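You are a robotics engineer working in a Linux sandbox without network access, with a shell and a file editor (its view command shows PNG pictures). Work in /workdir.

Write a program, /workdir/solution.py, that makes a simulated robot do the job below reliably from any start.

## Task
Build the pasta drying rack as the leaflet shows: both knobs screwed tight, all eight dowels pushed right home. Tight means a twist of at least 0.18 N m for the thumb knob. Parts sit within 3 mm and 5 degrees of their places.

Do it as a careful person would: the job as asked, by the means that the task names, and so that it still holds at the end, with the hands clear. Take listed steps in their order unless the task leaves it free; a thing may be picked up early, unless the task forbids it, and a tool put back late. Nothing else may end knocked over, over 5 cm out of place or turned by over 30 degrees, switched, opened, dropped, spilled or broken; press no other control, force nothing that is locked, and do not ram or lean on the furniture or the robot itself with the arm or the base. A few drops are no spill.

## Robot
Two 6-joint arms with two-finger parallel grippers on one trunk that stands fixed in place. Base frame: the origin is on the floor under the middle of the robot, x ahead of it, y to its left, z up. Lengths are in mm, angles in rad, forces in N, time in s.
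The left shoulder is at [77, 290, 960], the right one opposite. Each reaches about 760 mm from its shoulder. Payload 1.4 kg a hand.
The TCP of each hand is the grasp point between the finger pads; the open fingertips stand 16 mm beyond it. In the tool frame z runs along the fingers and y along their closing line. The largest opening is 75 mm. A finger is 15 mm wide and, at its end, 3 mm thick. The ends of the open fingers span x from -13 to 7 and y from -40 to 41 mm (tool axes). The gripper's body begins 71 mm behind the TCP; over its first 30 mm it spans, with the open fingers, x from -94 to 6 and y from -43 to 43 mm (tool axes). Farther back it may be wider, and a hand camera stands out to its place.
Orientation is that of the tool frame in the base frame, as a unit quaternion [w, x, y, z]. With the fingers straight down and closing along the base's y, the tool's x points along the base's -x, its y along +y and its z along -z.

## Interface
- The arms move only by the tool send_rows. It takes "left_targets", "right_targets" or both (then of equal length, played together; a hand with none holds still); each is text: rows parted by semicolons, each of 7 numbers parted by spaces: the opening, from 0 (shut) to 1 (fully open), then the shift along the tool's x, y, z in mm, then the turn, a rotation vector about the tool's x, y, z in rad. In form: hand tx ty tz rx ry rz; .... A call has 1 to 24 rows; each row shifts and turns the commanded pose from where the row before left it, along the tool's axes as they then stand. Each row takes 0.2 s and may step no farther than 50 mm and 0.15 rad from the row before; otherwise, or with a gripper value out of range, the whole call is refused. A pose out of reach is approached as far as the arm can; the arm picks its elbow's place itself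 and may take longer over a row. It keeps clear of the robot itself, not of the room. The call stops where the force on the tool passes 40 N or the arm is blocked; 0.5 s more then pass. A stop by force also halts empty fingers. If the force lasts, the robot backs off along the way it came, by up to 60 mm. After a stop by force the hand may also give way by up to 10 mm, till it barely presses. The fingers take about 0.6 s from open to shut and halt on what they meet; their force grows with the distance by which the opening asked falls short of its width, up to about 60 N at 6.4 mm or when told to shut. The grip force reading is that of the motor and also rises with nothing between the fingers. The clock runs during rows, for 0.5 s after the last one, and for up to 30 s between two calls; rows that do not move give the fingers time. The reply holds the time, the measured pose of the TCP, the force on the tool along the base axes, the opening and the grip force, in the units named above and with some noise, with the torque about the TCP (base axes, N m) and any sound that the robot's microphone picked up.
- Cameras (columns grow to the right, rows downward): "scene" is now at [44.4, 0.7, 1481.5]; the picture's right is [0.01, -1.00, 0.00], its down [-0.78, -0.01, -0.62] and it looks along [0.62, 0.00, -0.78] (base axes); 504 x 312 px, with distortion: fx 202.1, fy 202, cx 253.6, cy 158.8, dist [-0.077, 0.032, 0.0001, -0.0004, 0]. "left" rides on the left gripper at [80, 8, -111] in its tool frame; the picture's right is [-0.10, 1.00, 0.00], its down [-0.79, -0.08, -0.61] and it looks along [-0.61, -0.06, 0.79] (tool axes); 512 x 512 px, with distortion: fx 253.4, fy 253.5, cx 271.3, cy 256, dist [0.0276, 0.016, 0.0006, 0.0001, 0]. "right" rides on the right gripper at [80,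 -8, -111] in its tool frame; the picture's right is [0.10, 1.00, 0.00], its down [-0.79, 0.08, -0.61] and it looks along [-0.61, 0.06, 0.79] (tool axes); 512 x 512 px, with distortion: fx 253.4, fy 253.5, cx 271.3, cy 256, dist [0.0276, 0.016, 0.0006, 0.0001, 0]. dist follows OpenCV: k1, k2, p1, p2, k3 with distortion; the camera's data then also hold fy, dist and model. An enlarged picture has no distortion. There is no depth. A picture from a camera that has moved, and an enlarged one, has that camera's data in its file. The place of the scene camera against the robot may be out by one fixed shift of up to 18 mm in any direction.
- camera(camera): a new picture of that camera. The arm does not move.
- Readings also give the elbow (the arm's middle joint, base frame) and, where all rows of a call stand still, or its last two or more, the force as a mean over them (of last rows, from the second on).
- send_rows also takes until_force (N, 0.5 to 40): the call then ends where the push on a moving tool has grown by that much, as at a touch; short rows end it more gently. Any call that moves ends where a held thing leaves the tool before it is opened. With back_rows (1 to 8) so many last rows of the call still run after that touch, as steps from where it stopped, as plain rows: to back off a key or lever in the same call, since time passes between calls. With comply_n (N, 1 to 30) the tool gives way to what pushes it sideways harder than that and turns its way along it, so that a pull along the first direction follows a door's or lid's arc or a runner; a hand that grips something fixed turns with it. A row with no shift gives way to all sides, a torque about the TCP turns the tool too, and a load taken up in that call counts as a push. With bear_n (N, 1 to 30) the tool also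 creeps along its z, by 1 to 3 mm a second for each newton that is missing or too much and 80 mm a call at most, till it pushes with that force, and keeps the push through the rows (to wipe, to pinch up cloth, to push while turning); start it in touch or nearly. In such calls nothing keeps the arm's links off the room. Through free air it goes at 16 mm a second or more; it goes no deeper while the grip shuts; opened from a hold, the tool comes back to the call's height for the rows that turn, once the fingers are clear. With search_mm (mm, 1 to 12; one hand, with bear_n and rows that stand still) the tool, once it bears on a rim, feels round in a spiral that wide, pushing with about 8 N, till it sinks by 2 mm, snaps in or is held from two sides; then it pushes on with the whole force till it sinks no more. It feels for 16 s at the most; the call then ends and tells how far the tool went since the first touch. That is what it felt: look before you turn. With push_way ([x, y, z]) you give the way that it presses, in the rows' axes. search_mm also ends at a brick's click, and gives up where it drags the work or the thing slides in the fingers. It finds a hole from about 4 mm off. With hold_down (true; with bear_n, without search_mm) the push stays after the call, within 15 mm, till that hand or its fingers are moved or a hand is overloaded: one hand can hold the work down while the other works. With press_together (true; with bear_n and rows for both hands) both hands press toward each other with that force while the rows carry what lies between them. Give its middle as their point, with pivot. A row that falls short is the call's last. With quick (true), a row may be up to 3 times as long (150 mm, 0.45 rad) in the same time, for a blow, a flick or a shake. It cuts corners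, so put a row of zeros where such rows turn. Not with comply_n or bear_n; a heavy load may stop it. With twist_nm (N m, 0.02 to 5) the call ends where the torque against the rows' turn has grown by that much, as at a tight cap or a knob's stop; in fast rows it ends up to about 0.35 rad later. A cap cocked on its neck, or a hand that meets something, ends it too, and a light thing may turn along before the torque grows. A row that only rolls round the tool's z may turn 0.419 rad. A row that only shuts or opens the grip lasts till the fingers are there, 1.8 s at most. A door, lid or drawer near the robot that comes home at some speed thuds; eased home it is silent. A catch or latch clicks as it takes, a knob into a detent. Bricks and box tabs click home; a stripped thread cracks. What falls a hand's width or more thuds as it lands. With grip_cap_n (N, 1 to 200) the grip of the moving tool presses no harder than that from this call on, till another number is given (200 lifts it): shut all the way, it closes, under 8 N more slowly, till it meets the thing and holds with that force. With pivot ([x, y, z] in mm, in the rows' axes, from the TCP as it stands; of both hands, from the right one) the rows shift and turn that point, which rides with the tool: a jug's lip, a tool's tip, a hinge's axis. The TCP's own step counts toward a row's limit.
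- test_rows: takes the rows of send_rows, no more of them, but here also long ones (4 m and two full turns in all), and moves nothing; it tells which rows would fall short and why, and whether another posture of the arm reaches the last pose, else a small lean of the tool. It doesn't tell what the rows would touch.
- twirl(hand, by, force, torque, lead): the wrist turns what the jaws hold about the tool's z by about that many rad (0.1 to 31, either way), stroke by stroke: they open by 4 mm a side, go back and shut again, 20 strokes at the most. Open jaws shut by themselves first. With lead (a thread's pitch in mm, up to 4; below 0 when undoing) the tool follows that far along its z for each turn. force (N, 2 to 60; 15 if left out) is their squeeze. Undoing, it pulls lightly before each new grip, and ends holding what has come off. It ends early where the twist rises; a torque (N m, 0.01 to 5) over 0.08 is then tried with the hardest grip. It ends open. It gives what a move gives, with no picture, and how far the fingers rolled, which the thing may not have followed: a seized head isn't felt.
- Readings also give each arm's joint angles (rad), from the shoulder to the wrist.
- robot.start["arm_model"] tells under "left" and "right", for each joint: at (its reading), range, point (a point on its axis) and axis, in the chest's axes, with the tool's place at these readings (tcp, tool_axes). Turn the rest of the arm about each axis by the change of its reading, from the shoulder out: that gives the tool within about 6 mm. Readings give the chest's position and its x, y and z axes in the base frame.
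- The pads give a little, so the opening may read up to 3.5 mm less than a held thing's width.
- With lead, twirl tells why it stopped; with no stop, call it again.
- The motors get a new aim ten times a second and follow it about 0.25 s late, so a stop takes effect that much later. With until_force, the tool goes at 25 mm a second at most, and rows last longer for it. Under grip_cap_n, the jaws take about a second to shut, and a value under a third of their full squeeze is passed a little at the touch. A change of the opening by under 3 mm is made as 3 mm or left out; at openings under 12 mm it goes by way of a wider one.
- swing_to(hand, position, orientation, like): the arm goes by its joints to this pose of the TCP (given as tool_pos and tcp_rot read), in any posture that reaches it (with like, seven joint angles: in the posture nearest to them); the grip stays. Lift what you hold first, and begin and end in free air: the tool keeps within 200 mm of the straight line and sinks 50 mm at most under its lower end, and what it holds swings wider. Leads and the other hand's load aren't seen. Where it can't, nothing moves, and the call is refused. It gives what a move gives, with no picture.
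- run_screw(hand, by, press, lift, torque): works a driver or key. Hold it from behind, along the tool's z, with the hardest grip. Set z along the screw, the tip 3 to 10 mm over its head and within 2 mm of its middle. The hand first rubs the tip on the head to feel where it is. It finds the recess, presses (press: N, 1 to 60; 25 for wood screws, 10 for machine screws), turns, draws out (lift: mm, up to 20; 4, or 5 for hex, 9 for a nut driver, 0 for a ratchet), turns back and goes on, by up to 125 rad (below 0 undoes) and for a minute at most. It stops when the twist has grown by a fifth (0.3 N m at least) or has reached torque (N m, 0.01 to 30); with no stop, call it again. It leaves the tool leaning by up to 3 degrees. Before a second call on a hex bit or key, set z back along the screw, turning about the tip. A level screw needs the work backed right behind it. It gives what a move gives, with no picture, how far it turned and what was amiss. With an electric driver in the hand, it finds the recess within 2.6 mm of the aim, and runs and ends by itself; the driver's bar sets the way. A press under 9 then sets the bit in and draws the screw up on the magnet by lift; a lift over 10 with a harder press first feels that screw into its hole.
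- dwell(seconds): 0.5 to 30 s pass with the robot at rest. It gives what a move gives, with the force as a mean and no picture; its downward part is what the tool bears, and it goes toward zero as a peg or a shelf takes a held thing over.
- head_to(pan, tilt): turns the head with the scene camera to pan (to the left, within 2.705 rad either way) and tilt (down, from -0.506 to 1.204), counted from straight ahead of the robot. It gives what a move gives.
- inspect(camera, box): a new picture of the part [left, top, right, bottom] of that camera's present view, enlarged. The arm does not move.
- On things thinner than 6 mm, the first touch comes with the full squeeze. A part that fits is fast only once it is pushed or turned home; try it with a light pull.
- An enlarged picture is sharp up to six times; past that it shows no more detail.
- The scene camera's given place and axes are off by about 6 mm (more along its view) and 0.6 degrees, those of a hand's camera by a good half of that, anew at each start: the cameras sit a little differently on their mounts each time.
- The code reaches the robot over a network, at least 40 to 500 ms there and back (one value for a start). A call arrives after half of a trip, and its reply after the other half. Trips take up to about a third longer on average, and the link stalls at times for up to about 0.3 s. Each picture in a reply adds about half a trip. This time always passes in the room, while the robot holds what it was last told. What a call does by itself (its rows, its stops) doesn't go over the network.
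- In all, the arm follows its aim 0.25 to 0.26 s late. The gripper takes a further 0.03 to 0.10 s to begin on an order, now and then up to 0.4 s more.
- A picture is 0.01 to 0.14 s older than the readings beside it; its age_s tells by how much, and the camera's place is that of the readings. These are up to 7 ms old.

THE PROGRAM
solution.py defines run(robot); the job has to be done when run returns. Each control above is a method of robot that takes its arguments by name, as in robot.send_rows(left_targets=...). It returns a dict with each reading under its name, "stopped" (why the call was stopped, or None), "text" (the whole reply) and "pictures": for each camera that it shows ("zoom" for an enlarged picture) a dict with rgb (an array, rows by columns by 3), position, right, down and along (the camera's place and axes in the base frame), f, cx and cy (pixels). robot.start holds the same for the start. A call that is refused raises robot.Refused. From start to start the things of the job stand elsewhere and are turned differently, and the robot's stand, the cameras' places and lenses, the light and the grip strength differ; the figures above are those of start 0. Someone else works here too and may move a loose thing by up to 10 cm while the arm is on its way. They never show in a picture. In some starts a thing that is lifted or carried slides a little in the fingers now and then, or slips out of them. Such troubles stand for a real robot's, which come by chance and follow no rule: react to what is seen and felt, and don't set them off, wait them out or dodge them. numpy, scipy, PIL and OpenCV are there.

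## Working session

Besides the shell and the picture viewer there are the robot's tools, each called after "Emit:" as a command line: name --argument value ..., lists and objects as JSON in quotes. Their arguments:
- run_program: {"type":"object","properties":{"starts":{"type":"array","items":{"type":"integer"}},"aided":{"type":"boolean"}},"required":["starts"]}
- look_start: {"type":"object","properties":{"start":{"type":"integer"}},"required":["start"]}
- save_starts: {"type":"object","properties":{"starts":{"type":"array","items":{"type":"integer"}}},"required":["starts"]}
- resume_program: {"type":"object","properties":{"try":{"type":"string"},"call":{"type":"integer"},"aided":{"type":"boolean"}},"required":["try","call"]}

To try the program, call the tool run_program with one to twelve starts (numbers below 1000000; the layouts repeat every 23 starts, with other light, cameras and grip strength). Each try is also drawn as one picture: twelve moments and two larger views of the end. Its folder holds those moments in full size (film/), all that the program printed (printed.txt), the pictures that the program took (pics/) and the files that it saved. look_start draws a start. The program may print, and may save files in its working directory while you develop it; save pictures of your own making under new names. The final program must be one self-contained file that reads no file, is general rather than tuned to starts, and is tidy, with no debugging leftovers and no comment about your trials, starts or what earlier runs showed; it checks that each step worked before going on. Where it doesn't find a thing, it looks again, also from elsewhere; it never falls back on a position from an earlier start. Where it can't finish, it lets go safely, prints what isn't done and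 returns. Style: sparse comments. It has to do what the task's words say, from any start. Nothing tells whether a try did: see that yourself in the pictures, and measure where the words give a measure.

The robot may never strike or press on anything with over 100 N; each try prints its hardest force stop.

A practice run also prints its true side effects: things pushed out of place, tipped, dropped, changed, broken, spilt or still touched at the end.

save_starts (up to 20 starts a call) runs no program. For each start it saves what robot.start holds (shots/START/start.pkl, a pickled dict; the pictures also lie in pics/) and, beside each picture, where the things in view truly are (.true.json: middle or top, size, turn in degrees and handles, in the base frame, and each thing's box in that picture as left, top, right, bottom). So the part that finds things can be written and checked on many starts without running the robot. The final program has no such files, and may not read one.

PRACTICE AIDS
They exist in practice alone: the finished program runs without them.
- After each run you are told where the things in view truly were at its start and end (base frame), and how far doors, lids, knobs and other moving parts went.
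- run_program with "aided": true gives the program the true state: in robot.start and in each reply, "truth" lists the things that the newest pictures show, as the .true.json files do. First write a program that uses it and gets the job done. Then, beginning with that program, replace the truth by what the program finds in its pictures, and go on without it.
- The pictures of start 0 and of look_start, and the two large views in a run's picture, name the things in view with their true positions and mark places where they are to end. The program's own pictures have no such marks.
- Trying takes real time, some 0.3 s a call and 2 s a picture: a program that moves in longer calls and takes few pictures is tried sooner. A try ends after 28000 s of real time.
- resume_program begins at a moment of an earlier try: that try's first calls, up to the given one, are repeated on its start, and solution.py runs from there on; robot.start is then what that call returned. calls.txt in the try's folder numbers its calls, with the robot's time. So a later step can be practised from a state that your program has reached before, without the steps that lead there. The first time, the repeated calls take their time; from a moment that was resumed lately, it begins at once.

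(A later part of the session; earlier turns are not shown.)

```bash
cd /workdir; cat src/i_*
```

```text
from h_scene import *

IN_GRIP = spread((0.6, 2.5, 0.6), (1.5, 1, 2))
CREEPS = spread((0.2, 0.03, 0.2), (0.04, 0.2, 0.04))
SLID = spread((4, 0.2, 4), (0.5, 5, 0.5))
FINGER_CORNER = np.array([6.0, 0, 16])
PAD_POINTS = ((0, (0, 0, 4)), (0.02, (1, 0, 9)), (0.06, (3, 0, 12.5)), (0.06, (-4, 0, 12.5)))
STAND_OFF, LIFT, CLEAR = 45.0, 48.0, 1.2
BACKS = np.array([shift(0, 0, -back) for back in (0, 15, 30, STAND_OFF)])


def corner_at(R, point):
    """The tool pose that puts the fingers' lowest corner at the point."""
    return pose(R, np.asarray(point, float) - R @ FINGER_CORNER)


def ease(margin):
    return np.minimum(margin, 0.25) + 0.05 * margin


def any_grips(shape):
    """All sorts of (cost, tool pose in the part's axes) to which the open hand can come."""
    grips = [(cost + extra, handle @ turned(EY, angle) @ shift(-np.array(pad, float)))
             for cost, handle in shape.handles for angle in range(0, 360, 10) for extra, pad in PAD_POINTS]
    balls = hand_balls(shape.opening)
    return [(cost, G) for cost, G in grips
            if min((box_distance(apply(G, balls[:, :3]), np.eye(4), *box) - balls[:, 3]).min() for box in shape.boxes) > 2]


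class Handler(Scene):
    """Plans grips, and takes and lets go of parts.

    Grips are (cost, tool pose in the part's axes); goals are (cost, the part's poses on the way in, ending at home).
    """

    def holder(self, bodies):
        return next((arm for arm in (self.left, self.right) if arm.held in bodies), None)

    def deliveries(self, arm, body, grips, goals):
        """The grips with which the arm can bring the body to a goal, as (margin, cost, grip, number of the goal)."""
        if not goals:
            return [(1.0, cost, grip, None) for cost, grip in grips]
        room, found = self.room(arm, ignore=[body], width=body.shape.opening, alone=True), []
        costs, ways = np.array([cost for cost, _ in goals]), np.array([way for _, way in goals])
        for cost, grip in grips:
            Q, margin = arm.ik(ways @ grip)
            margin = margin.min(1)
            k = next((k for k in np.argsort(costs - ease(margin)) if margin[k] > 0.04 and room.clearance(Q[k]).min() > CLEAR), None)
            if k is not None:
                found.append((margin[k], cost + costs[k], grip, k))
        return found

    def pickings(self, bodies, grips, goals=()):
        """Yields (arm, body, symmetry, grip, number of the goal) for lying bodies, the best first."""
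        S, options, rooms = np.array(bodies[0].shape.symmetries), [], {}
        for arm in (self.left, self.right):
            rooms[arm] = self.room(arm, width=bodies[0].shape.opening, alone=True)
            for body in (body for body in bodies if body.known):
                far = np.linalg.norm(body.point(*body.shape.middle) - arm.points[0]) / 4000
                for margin, cost, grip, k in self.deliveries(arm, body, grips, goals):
                    X = body.pose() @ S @ grip
                    reach = np.minimum(arm.ik(np.array([X, X @ BACKS[-1], shift(0, 0, LIFT) @ X]))[1].min(0), margin)
                    options += [(ease(reach[s]) - cost - far, arm, body, S[s], grip, k) for s in np.flatnonzero(reach > 0.04)]
        for merit, arm, body, symmetry, grip, k in sorted(options, key=lambda option: -option[0]):
            if rooms[arm].clearance(arm.ik(body.pose() @ symmetry @ grip @ BACKS)[0]).min() > CLEAR:
                yield arm, body, symmetry, grip, k

    def plan(self, bodies, grips, goals):
        """The best (arm, body, symmetry, grip, number of the goal) for one of the bodies, held or lying; or None."""
        arm = self.holder(bodies)
        if arm is None:
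            return next(self.pickings(bodies, grips, goals), None)
        body, now = arm.held, inv(arm.held.value)
        found = self.deliveries(arm, body, [(0.0, inv(S) @ now) for S in body.shape.symmetries], goals)
        if not found:
            return None
        _, _, grip, k = max(found, key=lambda one: ease(one[0]) - one[1])
        return arm, body, now @ inv(grip), grip, k

    @contextmanager
    def supposing(self, body, parent, local):
        arms = (self.left, self.right)
        before, held = self.world.filter.snapshot(), [arm.held for arm in arms]
        body.place(parent, local, np.zeros(6))
        for arm in arms:
            arm.held = body if arm is parent else None
        try:
            yield
        finally:
            self.world.filter.restore(before)
            self.left.held, self.right.held = held

    def free_place(self, arm, grips=None, goals=None):
        """A pose in which the held part can be laid on the board; if goals are given, one from which it can get there."""
        body, B = arm.held, self.board.pose()
        shape, rng = body.shape, self.world.rng
        count = 6000
        turns = np.array([turned(EZ, yaw) @ shape.rest for yaw in range(0, 360, 10)])
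        X = turns[rng.integers(len(turns), size=count)] @ np.array(shape.symmetries)[rng.integers(len(shape.symmetries), size=count)]
        X[:, :3, 3] += np.c_[rng.uniform(-0.5, 0.5, (count, 2)) * BOARD[:2], rng.choice([0.5, 4], count)]
        outline = shape.corners @ X[:, :3, :3].transpose(0, 2, 1) + X[:, None, :3, 3]
        X = B @ X[(np.abs(outline[..., :2]) < BOARD[:2] / 2 - 12).all((1, 2))]
        tools = X @ inv(body.value)
        Q, margin = arm.ik(tools)
        margin = np.minimum(margin, arm.ik(shift(0, 0, LIFT) @ tools)[1])
        room, balls = self.room(arm, ignore=[body], width=shape.opening, alone=True), shape.balls()
        things = [(b.pose(), *box) for b in self.world.bodies if b.known and b not in (body, self.board) for box in b.shape.boxes]
        tried = 0
        for k in np.argsort(-ease(margin) + 0.02 * (X[:, 2, 3] - B[2, 3] - shape.rest[2, 3]))[:min((margin > 0.06).sum(), 600)]:
            points = apply(X[k], balls[:, :3])
            if min((box_distance(points, *thing) - balls[:, 3]).min() for thing in things) < 22 \
                    or room.clearance(arm.ik(tools[k] @ BACKS)[0]).min() < CLEAR:
                continue
            with self.supposing(body, self.board, inv(B) @ X[k]):
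                if not goals or self.plan([body], grips, goals):
                    return X[k]
            tried += 1
            if tried > 25:
                break
        return None

    def meeting(self, giver, grips, goals=()):
        """Where the held part can be passed to the other hand, as (pose of the part, symmetry, the new grip); or None."""
        body, taker, rng = giver.held, self.other(giver), self.world.rng
        now, theirs, mine = inv(body.value), hand_balls(body.shape.opening), hand_balls(body.shape.opening)
        options = []
        for _, cost, grip, _ in self.deliveries(taker, body, grips, goals):
            for S in body.shape.symmetries:
                apart = (cdist(apply(body.value @ S @ grip, mine[:, :3]), theirs[:, :3]) - mine[:, 3:] - theirs[:, 3]).min()
                if apart > 4:
                    options.append((cost - min(apart, 25) / 150 + 0.03 * rng.random(), S, grip))
        X = np.tile(np.eye(4), (12000, 1, 1))
        X[:, :3, :3] = Rotation.from_quat(rng.standard_normal((len(X), 4))).as_matrix()
        X[:, :3, 3] = rng.uniform((290, -200, 930), (520, 200, 1200), (len(X), 3)) - X[:, :3, :3] @ np.array(body.shape.middle)
        spare = np.minimum(giver.ik(X @ now)[1], giver.ik(X @ now @ BACKS[-1])[1])
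        X, spare = X[spare > 0.12], spare[spare > 0.12]
        rooms = self.room(giver, alone=True), self.room(taker, alone=True)
        for _, S, grip in sorted(options, key=lambda option: option[0])[:30]:
            T = X @ S @ grip
            margin = np.minimum(np.minimum(taker.ik(T)[1], taker.ik(T @ BACKS[-1])[1]), spare)
            for k in np.argsort(-margin)[:min((margin > 0.12).sum(), 40)]:
                Qg, Qt = giver.ik(X[k] @ now @ BACKS)[0], taker.ik(T[k] @ BACKS)[0]
                (A, ra), (B, rb) = giver.balls(Qg[0], 60), taker.balls(Qt[0], 60)
                apart = cdist(A[0], B[0]) - ra[:, None] - rb
                if min(rooms[0].clearance(Qg).min(), rooms[1].clearance(Qt).min()) > 30 and apart[np.add.outer(ra, rb) > 45].min() > 25:
                    return X[k], S, grip
        return None

    def way_on(self, arm, grips, goals):
        """What to do with a part that is held in a way that does not suit its goals; None if nothing helps."""
        X = self.free_place(arm, grips, goals)
        if X is not None:
            return lambda: self.lay_down(arm, X)
        found = self.meeting(arm, grips, goals)
        return found and (lambda: self.pass_on(arm, *found))

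    def fetch(self, bodies, grips, goals):
        """Takes up a part that lies awkwardly, in whatever way leads on."""
        mixed = [(cost + 0.08 * self.world.rng.random(), grip) for cost, grip in any_grips(bodies[0].shape)]
        picks = list(islice(self.pickings(bodies, mixed), 48))[::4]
        if not picks:
            for body in (body for body in bodies if body.known):
                self.not_there(body)
            raise Trouble(f"no {bodies[0].name} lies where a hand can take it")

        def leads_on(arm, body, symmetry, grip, _):
            with self.supposing(body, arm, inv(symmetry @ grip)):
                return self.plan([body], grips, goals) or self.way_on(arm, grips, goals)

        arm, body, symmetry, grip, _ = next((pick for pick in picks if leads_on(*pick)), picks[0])
        print('   fetch', arm.side, body.name, len(picks), grip[:3, 3], grip[:3, 2])
        body.relabel(symmetry)
        self.take(arm, body, grip)

    def regrip(self, arm, grips, goals):
        self.find_held(arm)
        action = self.way_on(arm, grips, goals)
        found = not action and self.meeting(arm, any_grips(arm.held.shape))
        if action:
            action()
        elif found:
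            self.pass_on(arm, *found)
        else:
            self.lay_down(arm)

    def lay_down(self, arm, X=None):
        body = arm.held
        X = self.free_place(arm) if X is None else X
        if X is None:
            raise Trouble(f"there is no place to lay the {body.name} down")
        print('   lay down', arm.side, body.name, X[:3, 3])
        hand = self.hand_for(arm, body, X)
        self.go(arm, shift(0, 0, LIFT) @ hand)
        self.line(arm, shift(0, 0, 14) @ hand, 10)
        self.settle(arm, shift(0, 0, 14) @ hand, 1.3)
        self.nudge(arm, -EZ * 15, pace=4)
        local = inv(self.board.pose()) @ X
        body.place(self.board, shift(0, 0, body.shape.rest[2, 3] - local[2, 3]) @ local, np.zeros(6))
        body.loosen(ON_BOARD, flat(body.point(*body.shape.middle)))
        self.draw_back(arm, body.shape.opening)

    def pass_on(self, giver, X, symmetry, grip):
        body, taker = giver.held, self.other(giver)
        print('   pass on', giver.side, body.name, X[:3, 3], grip[:3, 3], grip[:3, 2])
        self.park(taker)
        self.travel(giver, self.hand_for(giver, body, X))
        body.relabel(symmetry)
        self.travel(taker, body.pose() @ grip @ BACKS[-1], body.shape.opening)
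        self.find_held(giver, self.pictures(apply(body.pose(), body.shape.corners), None, 25), (CREEPS, SLID))
        self.close_on(taker, body, grip)
        self.draw_back(giver, body.shape.opening)
        self.park(giver)

    def find_held(self, arm, views=None, slides=(CREEPS, SLID, SLID * 3), reach=36):
        """Measures a part in the fingers, where it may have slid or swung."""
        body = arm.held
        by_stud = body in self.posts and arm.width < Post.width / 2

        def swing(pitch, spin):
            body.value = turned(EY, pitch) @ body.value @ turned(EZ, spin)
            body.loosen(SLID, arm.pose())
            body.loosen(spread(0, (0, 0, 10 * by_stud)))

        if views is None:
            views = self.pictures(apply(body.pose(), body.shape.corners), [arm.camera, self.world.head], 25)
        report = self.world.fit_best(views, [body], [lambda s=s: body.loosen(s, arm.pose()) for s in slides])
        report = self.world.fit_along(views, body, reach) or report
        if report and agreement(report) < 0.7 and body not in self.knobs:
            spins = (0, 30, -30) if by_stud else (0,)
            swings = [lambda p=pitch, s=spin: swing(p, s) for pitch in (0, 14, -14, 28, -28, 42, -42) for spin in spins]
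            report = self.world.fit_best(views, [body], swings, 6.0, 0.1)
        return agreement(report) > 0.5

    def go(self, arm, X, opening=None):
        """Travels, after sending the other arm away if it is in the way."""
        Q = arm.ik(X[None])[0]
        if self.room(arm).clearance(Q)[0] < min(self.room(arm, alone=True).clearance(Q)[0], 30):
            self.park(self.other(arm))
        try:
            self.travel(arm, X, opening)
        except NoWay:
            self.park(self.other(arm))
            self.travel(arm, X, opening)

    def draw_near(self, body, arm, grip):
        X = self.stand_off(arm, body.pose() @ grip, body.shape.opening)
        if np.linalg.norm(gap(arm.pose(), X)[0]) > 8:
            self.go(arm, X, body.shape.opening)

    def take(self, arm, body, grip, lift=LIFT):
        shape = body.shape
        self.go(arm, self.stand_off(arm, body.pose() @ grip, shape.opening), shape.opening)
        before = body.pose() @ grip
        views = self.pictures(apply(body.pose(), shape.corners), [arm.camera, self.world.head], 15)
        changes = [lambda s=s: body.loosen(s, flat(body.point(*shape.middle))) for s in (JOSTLED, SHOVED, RAISED, TILTED)]
        bodies = [b for b in self.world.bodies if b is body or not (b.fitted and b in self.dowels)]
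        report = self.world.fit_best(views, bodies, changes)
        if report.get(body, (0, 0))[0] > 0.45 and not body.fitted:
            report.update(self.world.fit_along(views, body, 99))
        if report.get(body, (0, 0))[0] < 0.6:
            self.not_there(body)
            raise Missing(f"the {body.name} is not where it was")
        if np.linalg.norm(gap(before, body.pose() @ grip)[0]) > 9:
            raise Moved(f"the {body.name} does not keep still")
        try:
            self.close_on(arm, body, grip)
        except Missing:
            self.not_there(body)
            raise
        if lift:
            self.line(arm, shift(0, 0, lift) @ arm.pose(), 10)

    def reach_in(self, arm, X):
        start = self.stand_off(arm, X)
        self.play(arm, [self.aim_for(arm, between(X, start, t)) for t in (0.78, 0.5, 0.27, 0.11, 0.04)])
        self.settle(arm, X, 1.3)

    def close_on(self, arm, body, grip):
        shape = body.shape
        try:
            self.reach_in(arm, body.pose() @ grip)
            self.grip(arm, 0)
            if not -4.5 < arm.width - shape.across(grip[:3, 1]) < 2:
                raise Missing(f"the {body.name} is not in the fingers")
        except Trouble:
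            self.draw_back(arm, shape.opening)
            raise
        body.attach(arm)
        body.loosen(IN_GRIP, arm.pose())
        for point in shape.centre_line(apply(inv(body.value), (0, 0, 5))):
            body.pin(point, EY, 0.0, 0.25)
        arm.held, arm.grasp = body, arm.width

    def stand_off(self, arm, X, opening=None):
        """A clear pose within reach from which the open fingers can go straight to X."""
        level = unit(X[:3, 2] * (1, 1, 0))
        ways = (-X[:3, 2], unit(EZ - X[:3, 2]), unit(0.4 * EZ - level), unit(0.15 * EZ - level), EZ)
        poses = [shift(way * STAND_OFF) @ X @ turned(EY, -tip) for tip in (0, 6) for way in ways]
        Q, margin = arm.ik(np.array([between(X, Y, t) for Y in poses for t in (0.35, 0.7, 1)]))
        spare = self.room(arm, width=opening, alone=True).clearance(Q).reshape(-1, 3) - (3, 6, 10)
        merit = np.minimum(spare.min(1), 0) + np.minimum(margin[2::3] - 0.03, 0) * 300
        print('   stand off', np.argmax(merit > merit.max() - 2), merit.round(0))
        return poses[np.argmax(merit > merit.max() - 2)]

    def draw_back(self, arm, opening):
        arm.held = None
        self.grip(arm, opening)
        self.line(arm, self.stand_off(arm, arm.pose()), 15)

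    def hand_for(self, arm, body, X):
        """The tool pose that puts a held body at X."""
        return X @ inv(body.pose()) @ arm.pose()
```

```bash
cd /workdir; cat src/h_*
```

```text
from g_motion import *

ON_BOARD = spread((5, 5, 0.15), (0.06, 0.06, 3))
PROPPED = spread((5, 5, 5), (5, 5, 3))
JOSTLED = spread((1.5, 1.5, 0), (0, 0, 1))
NUDGED = spread((0.15, 0.15, 0), (0, 0, 0.08))
SHOVED = spread((8, 8, 1), (0.5, 0.5, 5))
RAISED = spread(6, 2)
TILTED = spread(8, 7)


class Scene(Driver):
    """Finds the parts and learns the errors of the arms and cameras."""

    def __init__(self, robot):
        super().__init__(robot)
        self.misses, self.in_a_row = [], 0

    def whim(self, count=None):
        """Random costs that make the choices vary once a step has failed more than once."""
        return 0.06 * max(self.in_a_row - 1, 0) * self.world.rng.random(count)

    def cameras(self):
        return [self.left.camera, self.right.camera, self.world.head]

    def parts(self):
        return [self.foot, self.beam] + self.posts + self.dowels + self.knobs

    def rack(self):
        return [body for body in self.parts() if body.carried_by(self.foot)]

    def frame(self):
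        return [body for body in self.rack() if body not in self.dowels]

    def wobble(self, body, scale):
        body.loosen(spread(*body.shape.play) * scale, body.pose() @ shift(body.shape.pivot))

    def seat(self, body, parent, out=0.0):
        """Takes a part to be so far short of its seat, within its play."""
        body.place(parent, self.seats[body] @ body.shape.settled(out), np.zeros(6))
        self.wobble(body, 1 + out / 4)

    def reseat(self):
        """Forgets the errors that the fitted parts have gathered against each other."""
        for body in self.rack():
            if body.fitted and body not in self.knobs:
                self.seat(body, body.parent)

    def find_rack(self, views, without=None, scales=(1, 10)):
        """Fits the rack's frame, which may have been shifted or swayed."""
        def admit(scale):
            self.foot.loosen(NUDGED * scale)
            if self.beam.fitted and self.beam is not without:
                self.wobble(self.beam, 0.6 * np.sqrt(scale))

        bodies = [body for body in self.frame() if not body.carried_by(without or self.world.head)]
        return self.world.fit_best(views, bodies, [lambda s=s: admit(s) for s in scales])

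    def park(self, arm):
        s = -arm.sign
        X = pose(tool_axes(-s * 10 * DEG, 70 * DEG), (270, s * 480, 1000))
        if np.linalg.norm(gap(arm.pose(), X)[0]) > 15:
            self.travel(arm, X)
            self.resync(arm)

    def park_both(self):
        try:
            self.park(self.left)
        except Trouble:
            self.park(self.right)
            self.park(self.left)
        self.park(self.right)

    def overview(self):
        """Enlarged pictures from the head that together cover the work area."""
        B = self.board.pose()
        tiles = [corners((near, y - 180, 0), (far, y + 180, 0)) for near, far in ((-280, 60), (0, 330)) for y in (-340, 0, 340)]
        return [v for v in (self.view(self.world.head, apply(B, tile), 5) for tile in tiles) if v]

    def find_work_board(self):
        for pan, tilt in ((0.0, 0.95), (0.3, 0.95), (-0.3, 0.95), (0.0, 0.7), (0.0, 1.15)):
            self.call("head_to", pan=pan, tilt=tilt)
            picture = self.frames["scene"] = self.call("camera", camera="scene")["pictures"]["scene"]
            if self.world.head is None:
                self.world.head = Body(self.world.filter, None, np.eye(4), np.zeros(6), name="scene")
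            self.world.head.place(None, camera_pose(picture), spread((11, 11, 14), 0.45))
            view = View(picture, self.world.head)
            cast = colour_cast(view.rgb)
            if cast is None:
                continue
            view.camera.cast = cast
            X = find_board(view)
            if X is not None and view.shows(apply(X, Board().corners), 8).all():
                self.world.board = self.world.add("board", Board(), None, X, spread(18, (0.02, 0.02, 1.2)))
                self.first_views = self.overview()
                self.world.fit(self.first_views)
                return
        raise Trouble("the work board was not found")

    def list_parts(self):
        def unseen(name, shape, count):
            bodies = [self.world.add(name, shape, self.board, np.eye(4), np.zeros(6)) for _ in range(count)]
            for body in bodies:
                body.known = False
            return bodies

        (self.foot,), (self.beam,) = unseen("foot", Foot(), 1), unseen("beam", Beam(), 1)
        self.posts, self.dowels, self.knobs = unseen("post", Post(), 2), unseen("dowel", Dowel(), 8), unseen("knob", Knob(), 2)

    def inside(self, X):
        """How far a pose on the board lies inside its edge, and the way out over the nearest edge."""
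        room = BOARD[:2] / 2 - np.abs(X[:2, 3])
        axis = room.argmin()
        return room[axis], np.eye(3)[axis] * np.sign(X[axis, 3])

    def raised(self, X, up):
        """A place on the board that the head sees in the same spot, but higher."""
        sight = apply(inv(self.board.pose()), self.world.head.point()) - X[:3, 3]
        return shift(sight / sight[2] * up) @ X

    def by_foot(self, X, within):
        return self.foot.known and box_distance(X[:3, 3], self.foot.value, *self.foot.shape.boxes[0]) < within

    def ground(self, X, length):
        """The height and the slope at which something long comes to rest over a place on the board."""
        along, levels = np.linspace(-0.5, 0.5, 21) * length, np.arange(-BOARD[2], 40)
        points = apply(self.board.pose() @ shift(0, 0, -X[2, 3]) @ X, along[:, None, None] * EX + levels[:, None] * EZ)
        solid = [box_distance(points, b.pose(), *box) < 0.5 for b in self.world.bodies if b.known for box in b.shape.boxes]
        top = np.where(np.any(solid, 0), levels, levels[0]).max(1)
        slopes = (top[11:] - top[:10, None]) / (along[11:] - along[:10, None])
        heights = top[11:] - slopes * along[11:]
        return round(heights.max()), round(slopes.flat[heights.argmax()] / DEG)

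    def lying(self, X, length, *poses):
        """Guesses (pose on the board, doubt) for a long part that is seen at X and lies in one of these ways."""
        rest = lambda up: self.ground(self.raised(X, up), length)
        rests = dict.fromkeys(rest(rest(up)[0]) for up in (0, -BOARD[2], FOOT[2]))
        ways = [(up, slope, PROPPED if slope else ON_BOARD) for up, slope in rests] + [(min(rests)[0] + 5, 0, PROPPED)]
        if self.by_foot(X, 60):
            ways.append((14, 0, PROPPED * 1.4))
        return [(self.raised(X, up) @ turned(EY, -slope) @ local, sigmas) for up, slope, sigmas in ways for local in poses]

    def rods(self, survey, pattern, count, apart):
        """Likely places of something long and wooden; on a table of the same colour it shows only as a change."""
        return [found for colour in ("wood", "new") for found in survey.search(colour, *pattern, HALF_TURN, count, apart)]

    def rod_guesses(self, X, length, *poses):
        return [guess for along in (0, 20, -20) for guess in self.lying(X @ shift(along, 0, 0), length, *poses)]

    def beam_guesses(self, X):
        leaning = [(self.raised(X, 10) @ Beam.rest @ turned(EX, roll), spread((5, 5, 4), (8, 2, 3))) for roll in (-30, 30, -60, 60)]
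        return self.lying(X, BEAM[0], Beam.rest, shift(0, 0, BEAM[1] / 2) @ turned(EX, 90)) + leaning

    def knob_guesses(self, X):
        room, out = self.inside(X)
        levels = [z for z, possible in ((0, room > -6), (-BOARD[2], room < 6)) if possible]
        if self.by_foot(X, 20):
            levels.append(FOOT[2])
        flat_ways = [np.eye(4), shift(0, 0, KNOB_H) @ turned(EX, 180)]
        on_side = [flat((0, 0, 15.3), yaw * DEG) @ turned(EY, 90) @ shift(0, 0, -7) for yaw in range(0, 360, 45)]
        guesses = [(self.raised(X, z) @ local, spread((5, 5, 0.15), (0.1, 0.1, 0))) for local in flat_ways for z in levels]
        if -25 < room < 6:
            guesses += [(shift(-EZ * 4) @ X @ turned(np.cross(EZ, out), tilt), spread((4, 4, 2), (5, 5, 0))) for tilt in (25, 40)]
        return guesses + [(self.raised(X, levels[0]) @ local, spread((0.4, 5, 5), (14, 0.3, 0))) for local in on_side]

    def sightings(self, name, survey, count):
        """Likely places of a kind of part, as (score, guesses, what it stands in)."""
        if name == "foot":
            return [(score, self.lying(X, FOOT[0], shift(0, 0, FOOT[2] / 2)), None)
                    for score, X in survey.search("red", *slab_pattern(*FOOT), HALF_TURN, count)]
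        if name == "beam":
            found = survey.search("red", *slab_pattern(*BEAM, 9), HALF_TURN, count)
            if self.foot.known:
                on_foot = [self.foot.value @ shift(x, y, 0) for y in (-60, -40, 40, 60) for x in (0, -25, 25, -50, 50)]
                found += [(0.25, self.raised(X @ shift(0, 0, FOOT[2] / 2), -FOOT[2])) for X in on_foot]
            return [(score, self.beam_guesses(X), None) for score, X in found]
        if name == "post":
            standing = survey.search("wood", *POST_PATTERN, count=count, bonus=survey.mean("dark", HOLDER_PATTERN) - 0.5)
            return [(score, [(X @ shift(x, 0, 0), spread((4, 4, 0.1), (0.6, 0.6, 1.4))) for x in (0, -9, 9)], Holder())
                    for score, X in standing] + [(score, self.rod_guesses(X, 170, Post.rest, turned(EZ, 180) @ Post.rest), None)
                                                 for score, X in self.rods(survey, slab_pattern(170, 24, 22, 9), count, 25)]
        if name == "dowel":
            return [(score, [(X @ shift(0, 0, DOWEL_REST), spread((5, 5, 0.2), (0, 0.1, 2)))], Rest())
                    if survey.at("plain", REST_PATTERN, X) > 0.4
                    else (score, self.rod_guesses(self.raised(X @ shift(0, 0, 9), -9), 150, Dowel.rest), None)
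                    for score, X in self.rods(survey, slab_pattern(150, 12, 15, 8), count, 12)]
        found = survey.search("dark", *KNOB_PATTERN, count=count, apart=14, bonus=0.5 * survey.mean("plain", KNOB_TOP) - 0.3)
        found += survey.search("grey", *UNDERSIDE_PATTERN, count=count, apart=14, bonus=-0.2)
        return [(score, self.knob_guesses(X), None) for score, X in found]

    def close_views(self, X, shape, views):
        """An enlarged picture from the head of a part at X, and those of the views that come from the hands."""
        return self.pictures(apply(X, shape.corners), [self.world.head], 25) + [v for v in views if v.camera is not self.world.head]

    def try_sighting(self, body, views, guesses, stand, least):
        """How well a part fits a sighting, less for each time it was not found there; it stays there if that is enough."""
        X = self.board.pose() @ guesses[0][0]
        if any(np.linalg.norm(b.point(*b.shape.middle) - apply(X, b.shape.middle)) < 11 for b in self.parts() if b.known):
            return 0.0
        close = self.close_views(X, body.shape, views)
        if stand is not None:
            stand = self.world.add("stand", stand, body, shift(0, 0, -guesses[0][0][2, 3]), np.zeros(6))
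        before, group = self.world.filter.snapshot(), self.frame() if body is self.foot else [body]
        report = self.world.fit_best(close, group, [lambda g=g: body.place(self.board, *g) for g in guesses], 2.0, 0.08)
        agree, seen = report.get(body, (0, 0))
        missed = sum(name == body.name and np.linalg.norm(point - body.point(*body.shape.middle)) < 30 for name, point in self.misses)
        merit = (agree - 0.05 * min(missed, 4)) * (seen > 24)
        print('   sighting', body.name, least, len(guesses), stand is not None, round(agree, 2), int(seen), missed, body.point(), body.pose()[:3, 2])
        body.known = merit > least
        if not body.known:
            self.world.filter.restore(before)
        if stand is not None:
            stand.attach(self.board)
            stand.known = body.known
        return merit

    def search_for(self, missing, views):
        """Takes the sightings that fit very well, and then the best of the others."""
        found = self.sightings(missing[0].name, Survey(self.world, views, self.first_views), len(missing) + 3)
        for worth_trying, least in ((0.25, 0.86), (0.72, 0.72)):
            passed_over = []
            for score, *sighting in sorted(found, key=lambda one: -one[0]):
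                if score > worth_trying and missing:
                    merit = self.try_sighting(missing[0], views, *sighting, least)
                    if missing[0].known:
                        missing.pop(0)
                    else:
                        passed_over.append((merit, *sighting))
            found = passed_over

    def not_there(self, body):
        self.misses.append((body.name, body.point(*body.shape.middle)))
        body.known = body.fitted

    def take_stock(self, needed):
        """Checks the parts against new pictures and searches for those that are gone, till needed() is true."""
        for arm in (None, self.left, self.right):
            views = self.overview()
            if arm is not None:
                if arm.held or not self.vantage(arm, self.board.point(0, -arm.sign * 120, 0), arm.sign * 25, 55, 430):
                    continue
                views.append(self.view(arm.camera))
            for body in self.parts():
                if body.known and not body.fitted and body.parent is self.board:
                    group = self.frame() if body is self.foot else [body]
                    changes = [lambda s=s: body.loosen(s, flat(body.point(*body.shape.middle))) for s in (JOSTLED, SHOVED)]
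                    close = self.close_views(body.pose(), body.shape, views)
                    report = self.world.fit_best(close, group, changes)
                    if report.get(body, (0, 0))[0] > 0.45:
                        report.update(self.world.fit_along(close, body, 99))
                    agree, seen = report.get(body, (0, 0))
                    body.known = agree > 0.6 or seen < 10
                elif body.fitted and body in self.knobs and self.foot.known:
                    body.loosen(spread((0.3, 0.3, 2), 0))
                    agree, seen = self.world.fit(self.close_views(body.pose(), body.shape, views), [body]).get(body, (0, 0))
                    if agree < 0.4 and seen > 20 and body not in self.tight:
                        self.lose(body)
            for name in ("foot", "beam", "post", "dowel", "knob"):
                missing = [b for b in self.parts() if b.name == name and not b.known and not b.fitted]
                if missing:
                    self.search_for(missing, views)
            if arm is not None:
                self.park(arm)
            if needed():
                return

    def vantage(self, arm, points, azimuth, elevation, distance=260.0, roll=0.0, keep_off=()):
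        """Brings a hand's camera to the clear place nearest to the wish (in degrees and mm) that shows the points."""
        points = np.atleast_2d(points)
        steps = (range(-48, 49, 12), range(-24, 25, 8), (-40, 0, 40, 90, 150), (-40, -20, 0, 20, 40))
        away = np.stack(np.meshgrid(*steps), -1).reshape(-1, 4)
        costs = np.linalg.norm(away * (1, 1.3, 0.25, 0.5), axis=1) + 250 * self.whim(len(away))
        wish = away[np.argsort(costs)] + (azimuth, elevation + 90, distance, roll)
        sight = Rotation.from_euler("ZYZ", wish[:, [0, 1, 3]], degrees=True).as_matrix()
        eyes = points.mean(0) - sight[:, :, 2] * wish[:, 2:3]
        X = np.tile(np.eye(4), (len(wish), 1, 1))
        X[:, :3, :3] = sight @ rot(EY * 17 * DEG)
        X[:, :3, 3] = eyes - X[:, :3, :3] @ arm.camera.value[:3, 3]
        Q, margin = arm.ik(X)
        good = np.flatnonzero(margin > 0.08)[:400]
        if len(good):
            good = good[self.room(arm, keep_off=keep_off).clearance(Q[good]) > 26]
        occluders = self.world.occluders(arm.camera, arm)
        clear = (k for k in good[:60] if self.world.hidden(eyes[k], points + unit(eyes[k] - points) * 20, occluders).mean() < 0.3)
        for k in islice(clear, 0, 30, 12):
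            with suppress(NoWay):
                self.travel(arm, X[k])
                return True
        return False

    def pictures(self, points, cameras=None, border=25.0):
        """Enlarged pictures of the points from each camera that has a clear view of some of them."""
        points, views = np.atleast_2d(points), []
        for camera in cameras or self.cameras():
            if np.linalg.norm(camera.point() - points.mean(0)) < 480 or camera is self.world.head:
                views.append(self.view(camera, points, border))
        return [view for view in views if view]

    def calibrate(self, arm):
        target = self.board.point(0, -arm.sign * 60, 35)
        for azimuth, elevation, distance, roll in ((20, 50, 400, 0), (70, 30, 330, 45), (-5, 25, 330, -45), (50, 65, 290, -50),
                                                   (15, 55, 290, 60)):
            if self.vantage(arm, target, arm.sign * azimuth, elevation, distance, arm.sign * roll):
                view = self.view(arm.camera)
                cast = colour_cast(view.rgb)
                if cast is not None and not arm.camera.cast.any():
                    arm.camera.cast = cast
                self.world.fit([view], [arm.fingers], 0.75)
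                self.world.fit([view])
        self.park(arm)
```

```bash
cd /workdir; cat src/k_*
```

```text
from j_feed import *

POST_SEAT = FOOT[2] / 2 - TENON
BEAM_SEAT = shift(0, 0, POST_SEAT + POST_TOP + BEAM[2] / 2)
BEST_PLACE = np.array([415.0, 0.0])
FIRM_TWIST, BEARING_DOWN = 0.33, 3.5

POST_GRIPS = [(abs(pitch - 35) / 300, pose(tool_axes(0, pitch * DEG), (-3, 0, 142))) for pitch in (35, 27, 18, 8)]
BEAM_GRIPS = [(abs(pitch - 52) / 300 + abs(x + 5) / 300, pose(tool_axes(0, pitch * DEG), (x, 0, 6)))
              for pitch in (52, 46, 40, 58, 64) for x in (-5, -25, 15, 35)]
KNOB_GRIPS = [(abs(pitch - 50) / 400, corner_at(tool_axes(0, pitch * DEG), EZ * 3)) for pitch in (50, 44, 38, 56)]
DOWEL_GRIPS = [(abs(pitch - 75) / 300 + (10 - deep) / 60, corner_at(tool_axes(0, pitch * DEG), -EZ * deep))
               for pitch in (75, 65, 85) for deep in (10, 3.5)]
NUDGE_GRIPS = {"beam": np.array([pose(tool_axes(0, pitch * DEG), (-108, 0, 4)) for pitch in (20, 30, 40, 50, 60)]),
               "dowel": np.array([turned(EX, roll) @ corner_at(tool_axes(0, pitch * DEG), (-50, 0, -10))
                                  for roll in range(-50, 51, 10) for pitch in range(35, 86, 10)])}


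class Builder(Handler):
    """The steps of the leaflet."""

    def __init__(self, robot):
        super().__init__(robot)
        self.seats, self.holds, self.wound, self.offsets, self.askew, self.nudges = {}, {}, {}, {}, [], Counter()
        self.tight, self.unconfirmed, self.proud, self.looked_over = {}, set(), set(), False
        self.feed = self.engaged = None

    def bring(self, bodies, grips, base, seats, ways=()):
        """Takes up a loose one of the bodies for one of the (cost, seat) choices; returns its feed."""
        bodies = [body for body in bodies if not body.fitted]
        grips, seats = ([(cost + self.whim(), X) for cost, X in choices] for choices in (grips, seats))
        shape = bodies[0].shape
        ways = [shift(-shape.way * out) for out in (shape.depth + HOVER, shape.depth, 0)] + list(ways)
        for arm in (self.left, self.right):
            if arm.held and arm.held.name != bodies[0].name:
                self.lay_down(arm)
            elif arm.held:
                bodies = [arm.held]
        for _ in range(8):
            goals = [(cost, [base.pose() @ seat @ X for X in ways]) for cost, seat in seats]
            choice, holder = self.plan(bodies, grips, goals), self.holder(bodies)
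            try:
                if choice:
                    arm, body, symmetry, grip, k = choice
                    print('   plan', arm.side, body.name, body.point(), grip[:3, 3], grip[:3, 2], k)
                    body.relabel(symmetry)
                    if not holder:
                        self.take(arm, body, grip)
                    self.feed = Feed(self, arm, base, seats[k][1], ways)
                    return self.feed
                if not any(self.deliveries(arm, bodies[0], grips, goals) for arm in (self.left, self.right)):
                    raise Trouble(f"no hand can reach the place of the {bodies[0].name}")
                if holder:
                    self.regrip(holder, grips, goals)
                else:
                    self.fetch(bodies, grips, goals)
            except Moved:
                continue
        raise Trouble(f"the {bodies[0].name} could not be taken in a way that suits its place")

    def leave(self, feed):
        """Counts a part as sitting in its seat, until a look tells otherwise."""
        arm, body, out = feed.arm, feed.body, min(feed.distance(), feed.shape.depth)
        self.holds[body], self.seats[body] = (arm, inv(body.value)), feed.seat
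        self.feed = arm.held = None
        body.fitted, self.looked_over = True, False
        self.seat(body, feed.base, out * (out > 2))
        if body not in self.knobs:
            self.unconfirmed.add(body)

    def let_go(self, feed):
        self.leave(feed)
        self.draw_back(feed.arm, feed.shape.opening)

    def slipped(self, arm, body):
        """A post may have been caught by its stud, and a part that was over its seat may have fallen into it."""
        feed, stud = self.feed, shift(0, 0, (POST_TOP + STUD_TOP) / 2)
        near = body.shape.depth + (HOVER + 15) * (body not in self.dowels)
        if body in self.posts and arm.width > 2:
            body.correct(np.r_[EZ * (inv(body.value) - stud)[2, 3], 0, 0, 0])
            body.loosen(spread((2, 2, 9), 3), body.pose() @ stud)
            arm.grasp = arm.width
        elif not feed or feed.body is not body or np.linalg.norm(feed.miss()[0]) > near:
            super().slipped(arm, body)
        else:
            self.engaged = arm, body.shape.opening
            if body in self.knobs:
                arm.held = None
                body.place(self.board, inv(self.board.pose()) @ feed.goal(), spread(1, 1))
            else:
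                self.leave(feed)

    def standing_out(self, body, views=None):
        """Measures how far a fitted part is from home; None if it is not to be seen there."""
        way = body.shape.way
        if views is None:
            views = self.pictures(apply(body.pose(), body.shape.corners), None, 30)
            self.find_rack(views, body)

        def guess(out):
            self.seat(body, body.parent, out)
            body.loosen(spread(np.abs(way) * 1.2, 0))

        guesses = [lambda out=out: guess(out) for out in np.arange(0, body.shape.depth + 1, 3)]
        judge = lambda report: agreement(report) * self.world.support(views, body, way)
        agree = agreement(self.world.fit_best(views, [body], guesses, 0.12, judge=judge))
        out = -(apply(inv(self.seats[body]) @ body.value, body.shape.pivot) - body.shape.pivot) @ way
        print('   standing out', body.name, round(out, 2), round(agree, 2), round(self.world.support(views, body, way), 2))
        if agree > (0.55 if body in self.dowels else 0.65 if out < 4 else 0.78):
            return out
        self.seat(body, body.parent)
        return None

    def push_again(self, body):
        (arm, grip), base = self.holds[body], body.parent
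        self.proud.discard(body)
        self.nudges[body] += 1
        if body in self.dowels and (pick := next(self.pickings([body], DOWEL_GRIPS), None)):
            arm, grip = pick[0], pick[2] @ pick[3]
        try:
            self.take(arm, body, grip, 0)
        except Missing:
            self.lose(body)
            raise
        body.fitted = False
        self.feed = Feed(self, arm, base, self.seats[body])
        self.feed.look()
        self.feed.press_home()
        self.let_go(self.feed)

    def confirm(self, body):
        """Makes sure that a part is home, and pushes it again if it is not."""
        self.draw_near(body, *self.holds[body])
        for limit in (2.0, 2.2, 2.6):
            out = self.standing_out(body)
            if out is None:
                self.park_both()
                out = self.standing_out(body)
            if out is None:
                self.lose(body)
                raise Trouble(f"the {body.name} has left its place")
            if out < limit:
                break
            self.push_again(body)
        else:
            raise Trouble(f"the {body.name} does not stay home")
        self.unconfirmed.remove(body)
        if body not in self.dowels:
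            body.pin(np.zeros(3), EZ, self.seats[body][2, 3], 0.1)
        for post in self.posts if body is self.beam else ():
            self.seats[post] = inv(BEAM_SEAT) @ self.seats[post]
            self.seat(post, self.beam)

    def look_over(self):
        """A last look at the whole rack, with the hands clear."""
        self.park_both()
        self.reseat()
        views = self.pictures(np.vstack([apply(body.pose(), body.shape.corners) for body in self.rack()]), [self.world.head], 15)
        for side in (1, -1):
            views += self.pictures([self.beam.point(x, side * y, 0) for x in (-110, 110) for y in (-25, 160)], [self.world.head], 10)
        if agreement(self.find_rack(views, scales=(1, 10, 40))) < 0.55:
            raise Trouble("the rack is not where it should be")
        outs = {dowel: self.standing_out(dowel, views) for dowel in self.dowels}
        self.unconfirmed |= {dowel for dowel, out in outs.items() if out is None or out > 2}
        for side in (1, -1):
            row = {dowel: out for dowel, out in outs.items() if self.seats[dowel][1, 3] * side > 0 and dowel not in self.unconfirmed}
            self.proud |= {dowel for dowel, out in row.items() if out > min(row.values()) + 1.2 + 0.3 * self.nudges[dowel]}
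        self.offsets = {body: (inv(self.seats[body]) @ body.value)[1, 3] for body in [self.beam] + self.dowels}
        print('   askew', np.array(list(self.offsets.values())).round(1))
        self.askew = [body for body, offset in self.offsets.items()
                      if abs(offset) > (1.5 if body is self.beam else 1.0) + 0.25 * self.nudges[body]]
        self.looked_over = True

    def straighten(self, body):
        """Pushes a part that has swung sideways in its seat back in line, with one finger."""
        shape, side = body.shape, np.sign(self.offsets[body])
        self.askew.remove(body)
        self.nudges[body] += 1
        line = lambda: body.parent.pose() @ self.seats[body] @ shape.settled(0)
        grips, opening, options = shift(0, -2 * side, 0) @ NUDGE_GRIPS[body.name], shape.opening + 5, []
        for arm in (self.left, self.right):
            Q, margin = arm.ik(line() @ grips)
            merit = np.minimum(self.room(arm, ignore=[body], width=opening, alone=True).clearance(Q) / 40, ease(margin))
            options.append((merit.max(), arm, grips[merit.argmax()]))
        merit, arm, grip = max(options, key=lambda option: option[0])
        print('   straighten', arm.side, body.name, self.seats[body][:2, 3], side, round(merit, 2), grip[:3, 2])
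        if merit < 0.03:
            return
        self.looked_over = False
        self.go(arm, self.stand_off(arm, line() @ grip, opening), opening)
        self.find_rack(self.pictures(apply(self.beam.pose(), self.beam.shape.corners), [arm.camera, self.world.head], 60))
        self.engaged = arm, opening
        self.reach_in(arm, line() @ grip)
        self.find_rack(self.pictures(apply(self.beam.pose(), self.beam.shape.corners), [arm.camera], 60))
        toward = np.sign(side * grip[1, 1])
        middle = apply(inv(arm.pose()) @ line(), apply(grip, (0, 0, 8)) * (1, 0, 0))[1]
        print('   nudge', round(toward * middle, 2))
        self.grip(arm, shape.width + max(2 * toward * middle, 1.0))
        self.engaged = None
        self.draw_back(arm, opening)

    def better_place(self, arm, seat):
        """Where the arms can work best on the rack, among the places to which the held post can slide the foot."""
        start, (lo, hi) = self.foot.pose(), self.foot.shape.boxes[0]
        others = np.vstack([apply(b.pose(), b.shape.balls()[:, :3]) for b in self.world.bodies
                            if b.known and b.parent is self.board and b is not self.foot])
        apart = lambda X: box_distance(others, X, lo, hi).min()
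        cost = lambda X: np.linalg.norm((X[:2, 3] - BEST_PLACE) * (1, 0.6)) + 0.12 * np.linalg.norm(gap(start, X)[0]) \
            + 3 * abs(heading(X) / DEG) + 0.15 * max(48 - apart(X), 0) ** 2
        targets = [flat(start[:3, 3] + (dx, dy, 0), heading(start) * keep)
                   for dx in range(-220, 61, 10) for dy in range(-140, 141, 10) for keep in (0, 0.3, 0.6, 1)]
        targets = [X for X in targets if self.inside(inv(self.board.pose()) @ X)[0] > 70]
        room = self.room(arm, ignore=self.rack() + [arm.held], alone=True)
        for target in sorted(targets, key=cost):
            path = [between(start, target, t) for t in np.linspace(0, 1, 12)]
            Q, margin = arm.ik(np.array([self.hand_for(arm, arm.held, X @ seat) for X in path]))
            if min(map(apart, path)) > min(apart(start) - 2, 20) and margin.min() > 0.03 and room.clearance(Q).min() > 8:
                return target
        return start

    def slide_foot(self, feed):
        arm, post, seat = feed.arm, feed.body, feed.seat
        start, target, trim = self.foot.pose(), self.better_place(arm, seat), np.zeros(4)
        d, w = gap(start, target)
        if np.linalg.norm(d) < 15 and abs(w[2]) < 4 * DEG:
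            return
        self.park(self.other(arm))
        count = int(max(np.linalg.norm(d) / 20, abs(w[2]) / 0.1)) + 1
        for k in range(1, count + 4):
            wanted = between(start, target, min(k / count, 1)) @ seat
            X = shift(trim[:3]) @ wanted @ flat((0, 0, 0), trim[3])
            pull = unit(d) * 1.2 * (k <= count)
            self.play(arm, self.steps(arm.aim, self.aim_for(arm, self.hand_for(arm, post, X), [(pull, post.point())]), 5, 0.03))
            self.find_held(arm, self.pictures(apply(post.pose(), post.shape.corners), [arm.camera], 25), (CREEPS, SLID), 0)
            miss, turn = gap(post.pose(), wanted)
            trim += 0.4 * np.r_[miss[:2], 0, turn[2]]
            now = inv(self.board.pose()) @ post.pose() @ inv(seat)
            self.foot.place(self.board, flat(np.r_[now[:2, 3], FOOT[2] / 2], heading(now)), spread((2, 2, 0.1), (0.06, 0.06, 2)))
            if np.linalg.norm(miss) > 15:
                break
        feed.trim[:], feed.out = 0, 0.0
        with suppress(Trouble):
            feed.look(wide=True)
        if feed.distance() > 2:
            feed.press_home()

    def set_post(self):
        taken = [self.seats[post][0, 3] for post in self.posts if post.fitted]
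        seats = [(0.03 * (x < 0) + 0.02 * abs(quarter), shift(x, 0, POST_SEAT) @ turned(EZ, 90 * quarter))
                 for x in (POST_SPAN, -POST_SPAN) if x not in taken for quarter in (-1, 0, 1)]
        feed = self.bring(self.posts, POST_GRIPS, self.foot, seats)
        feed.arrive((80, 18, 240), (50, 42, 240))
        feed.enter()
        feed.press_home()
        if feed.distance() < 2 and feed.arm.width > Post.width / 2:
            self.slide_foot(feed)
        self.let_go(feed)

    def set_beam(self):
        feed = self.bring([self.beam], BEAM_GRIPS, self.foot, [(0, BEAM_SEAT)])
        feed.arrive((75, -8, 270), (35, -5, 270))
        feed.enter()
        feed.press_home()
        self.let_go(feed)

    def start_knob(self, post):
        """Sets a knob on a stud and turns it till it holds against a pull."""
        seats = [(0, shift(0, 0, STUD_TOP) @ X) for X in Knob.symmetries]
        feed = self.bring(self.knobs, KNOB_GRIPS, post, seats, [turned(EZ, -25), turned(EZ, -50)])
        arm, knob = feed.arm, feed.body
        self.wound[knob] = 0.0
        feed.arrive((30, 12, 240), (90, 12, 240))
        for _ in range(5):
            feed.line_up()
            feed.approach(-4.0, 1.5, 0.0, 7.0)
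            feed.look()
            print('   knob rests', feed.distance(), feed.aside())
            if np.linalg.norm(feed.aside()) > 2.5 + 2 * feed.doubt():
                continue
            top, X = feed.mouths()[0], shift(feed.aside()) @ arm.pose()
            swing = np.array([turn_about(top, -EZ * a * DEG) @ X for a in range(6, 67, 6)])
            Q, margin = arm.ik(swing)
            free = (margin > 0.03) & (self.room(arm, ignore=[knob]).clearance(Q) > 1)
            swing = swing[:max(np.r_[free, False].argmin(), 4)]
            self.play(arm, [self.aim_for(arm, Y, [(-EZ * 2, top)]) for Y in swing] + [self.aim_for(arm, swing[-1])])
            print('   turned', len(swing) * 6)
            if feed.holds_fast():
                self.wound[knob] = len(swing) * 6 * DEG
                self.let_go(feed)
                return
        raise Trouble("the knob would not take the thread")

    def knob_hand(self, knob, yaw, pitch):
        return corner_at(tool_axes(yaw, pitch), knob.point() + EZ * 4)

    def widest_swing(self, knob):
        """The best (arm, pitch, first heading, last heading) for strokes round a knob."""
        yaws, swings = np.arange(150, -151, -3) * DEG, []
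        for arm in (self.left, self.right):
            room = self.room(arm, ignore=[knob], width=knob.shape.opening, alone=True)
            for pitch in np.array([40, 35, 45, 30, 50]) * DEG:
                good = np.ones(len(yaws), bool)
                for dip, least in ((0, 0.06), (4 * DEG, -1)):
                    Q, margin = arm.ik(np.array([self.knob_hand(knob, yaw, pitch - dip) for yaw in yaws]))
                    good &= (margin > least) & (room.clearance(Q) > 2)
                ends = np.flatnonzero(np.diff(np.r_[0, good, 0])).reshape(-1, 2)
                for first, last in ends:
                    spare = max(last - first - 32, 0) // 2
                    swings.append((last - first - 2 * spare + 0.1 * spare - abs(pitch / DEG - 40) * 0.15, arm, pitch,
                                   yaws[first + spare], yaws[last - 1 - spare]))
        if not swings or max(s[0] for s in swings) < 6:
            raise Trouble("no hand can turn the knob")
        return max(swings, key=lambda swing: swing[0])[1:]

    def look_at_knob(self, arm, knob):
        """Finds the knob and the rack, which may have turned along with it; returns the gap under the knob."""
        views = self.pictures([knob.point() + EZ * 25, knob.point() - EZ * 35], [arm.camera], 30)
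        before, doubts = self.world.filter.snapshot(), [(2, 0), (20, 0), (20, 7)]

        def admit(scale, turn):
            knob.loosen(spread((0.05, 0.05, 0.3), 0))
            self.foot.loosen(NUDGED * scale)
            self.foot.loosen(spread(0, (0, 0, turn)), flat(knob.point()))

        report = self.world.fit_best(views, self.rack(), [lambda d=d: admit(*d) for d in doubts])
        if agreement(report) < 0.78:
            self.world.filter.restore(before)
            views += self.pictures(np.vstack([apply(b.pose(), b.shape.corners) for b in self.frame()]), [self.world.head])
            report = self.world.fit_best(views, self.rack(), [lambda d=d: admit(*d) for d in doubts + [(50, 0), (50, 10)]])
        if report.get(knob, (0, 0))[0] < 0.4 or agreement(report) < 0.55:
            raise Trouble("the knob is not where it should be")
        return knob.value[2, 3] - POST_TOP - BEAM[2]

    def twist(self, arm, X):
        """The hand's twist on a knob, by the motors' torque and by how far the wrist trails the pose X."""
        return (self.reply[arm.side + "_moment"][2] - gap(arm.read_pose, self.aim_for(arm, X))[1][2] / DEG * 0.26) / 2

    def screw_down(self, knob):
        arm, pitch, first, last = self.widest_swing(knob)
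        print('   swing', arm.side, pitch / DEG, first / DEG, last / DEG)
        hand, opening = lambda yaw: self.knob_hand(knob, yaw, pitch), knob.shape.opening - 4
        yaws, trim, twists = np.linspace(first, last, int((first - last) / 0.12) + 2), np.zeros(3), []
        self.park(self.other(arm))
        self.go(arm, self.stand_off(arm, hand(first), opening), opening)
        self.look_at_knob(arm, knob)
        self.line(arm, hand(first), 10)
        self.engaged = arm, opening
        for stroke in range(150):
            self.settle(arm, hand(first), 3.0)
            to_go = THREAD_TURNS - self.wound[knob] / (2 * np.pi)
            if stroke % 2 == 0 or to_go < 1.5:
                seen = self.look_at_knob(arm, knob)
                trim += 0.4 * gap(arm.pose(), hand(first))[0]
                print('   stroke', stroke, 'to go', round(to_go, 2), 'gap', round(seen, 2), 'trim', trim)
            if to_go < -2:
                break
            if min(to_go, seen) - (first - last) / (2 * np.pi) > 0.4 and not twists:
                self.grip(arm, 0, [self.aim_for(arm, hand(yaw)) for yaw in yaws[1:]])
            elif twist := self.feel_for_stop(arm, knob, hand, first, last, twists):
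                if seen > 2.5:
                    raise Trouble("the knob binds before it is down")
                self.engaged, self.tight[knob] = None, twist
                self.draw_back(arm, opening)
                return
            if arm.width < knob.shape.width - 6:
                raise Trouble("the fingers missed the knob")
            self.wound[knob] += first - last
            knob.value[2, 3] -= (first - last) / (2 * np.pi)
            way_back = [shift(trim + EZ * 4 * (k > 1)) @ hand(yaws[k]) for k in range(len(yaws) - 1)[::-1]]
            self.grip(arm, opening, [self.aim_for(arm, X) for X in way_back])
        raise Trouble("the knob does not get tight")

    def feel_for_stop(self, arm, knob, hand, first, last, twists):
        """One stroke in small steps. Returns the twist once it has risen firmly over that of free running, else 0.

        The hand bears down, so that the rack does not turn along on the board.
        """
        self.grip(arm, 0)
        yaw, rise, tight = first, np.zeros(1), False
        while yaw > last + 0.01 and not tight:
            yaw = max(yaw - (3.5 if rise[-1] > 0.08 or yaw == first else 8) * DEG, last)
            self.play(arm, self.steps(arm.aim, self.aim_for(arm, hand(yaw), [(-EZ * BEARING_DOWN, knob.point())]), 12))
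            twists.append(self.twist(arm, hand(yaw)))
            free = np.clip(np.percentile(twists, 35), 0.03, 0.22) if len(twists) > 5 else 0.12
            rise = np.array(twists[-8:]) - free
            print('      yaw %.0f twist %.2f free %.2f' % (yaw / DEG, twists[-1], free), self.reply[arm.side + "_moment"][2], self.force(arm))
            tight = rise[-1] > FIRM_TWIST and (rise > 0.2).sum() > 1 or (rise > 0.2).sum() > 5
        self.line(arm, hand(yaw + 1.5 * DEG * tight), 12)
        return rise.max() * tight

    def set_knob(self, post):
        if not any(knob.parent is post for knob in self.knobs):
            self.start_knob(post)
        self.screw_down(next(knob for knob in self.knobs if knob.parent is post))

    def dowel_seat(self, x, side, roll=0):
        return flat((x, side * (BEAM[1] / 2 - HOLE_DEPTH + DOWEL_HALF), 0), -side * np.pi / 2) @ turned(EX, roll)

    def set_dowel(self, x, side):
        seats = [(abs(roll) / 1500, self.dowel_seat(x, side, roll)) for roll in range(-70, 71, 10)]
        loose = [dowel for dowel in self.dowels if dowel.known and not dowel.fitted]
        near = [dowel for dowel in loose if (inv(self.foot.pose()) @ dowel.pose())[1, 3] * side > 0]
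        # One that has fallen goes first, before the growing rack bars the way to it.
        fallen = [dowel for dowel in near if abs(dowel.value[2, 3] - DOWEL_REST) > 4]
        self.reseat()
        feed = self.bring(fallen or near or self.dowels, DOWEL_GRIPS, self.beam, seats)
        feed.body.relabel(inv(feed.seat) @ self.dowel_seat(x, side))
        feed.seat = self.dowel_seat(x, side)
        self.park(self.other(feed.arm))
        feed.arrive()
        feed.enter(0)
        feed.press_home()
        self.let_go(feed)
```

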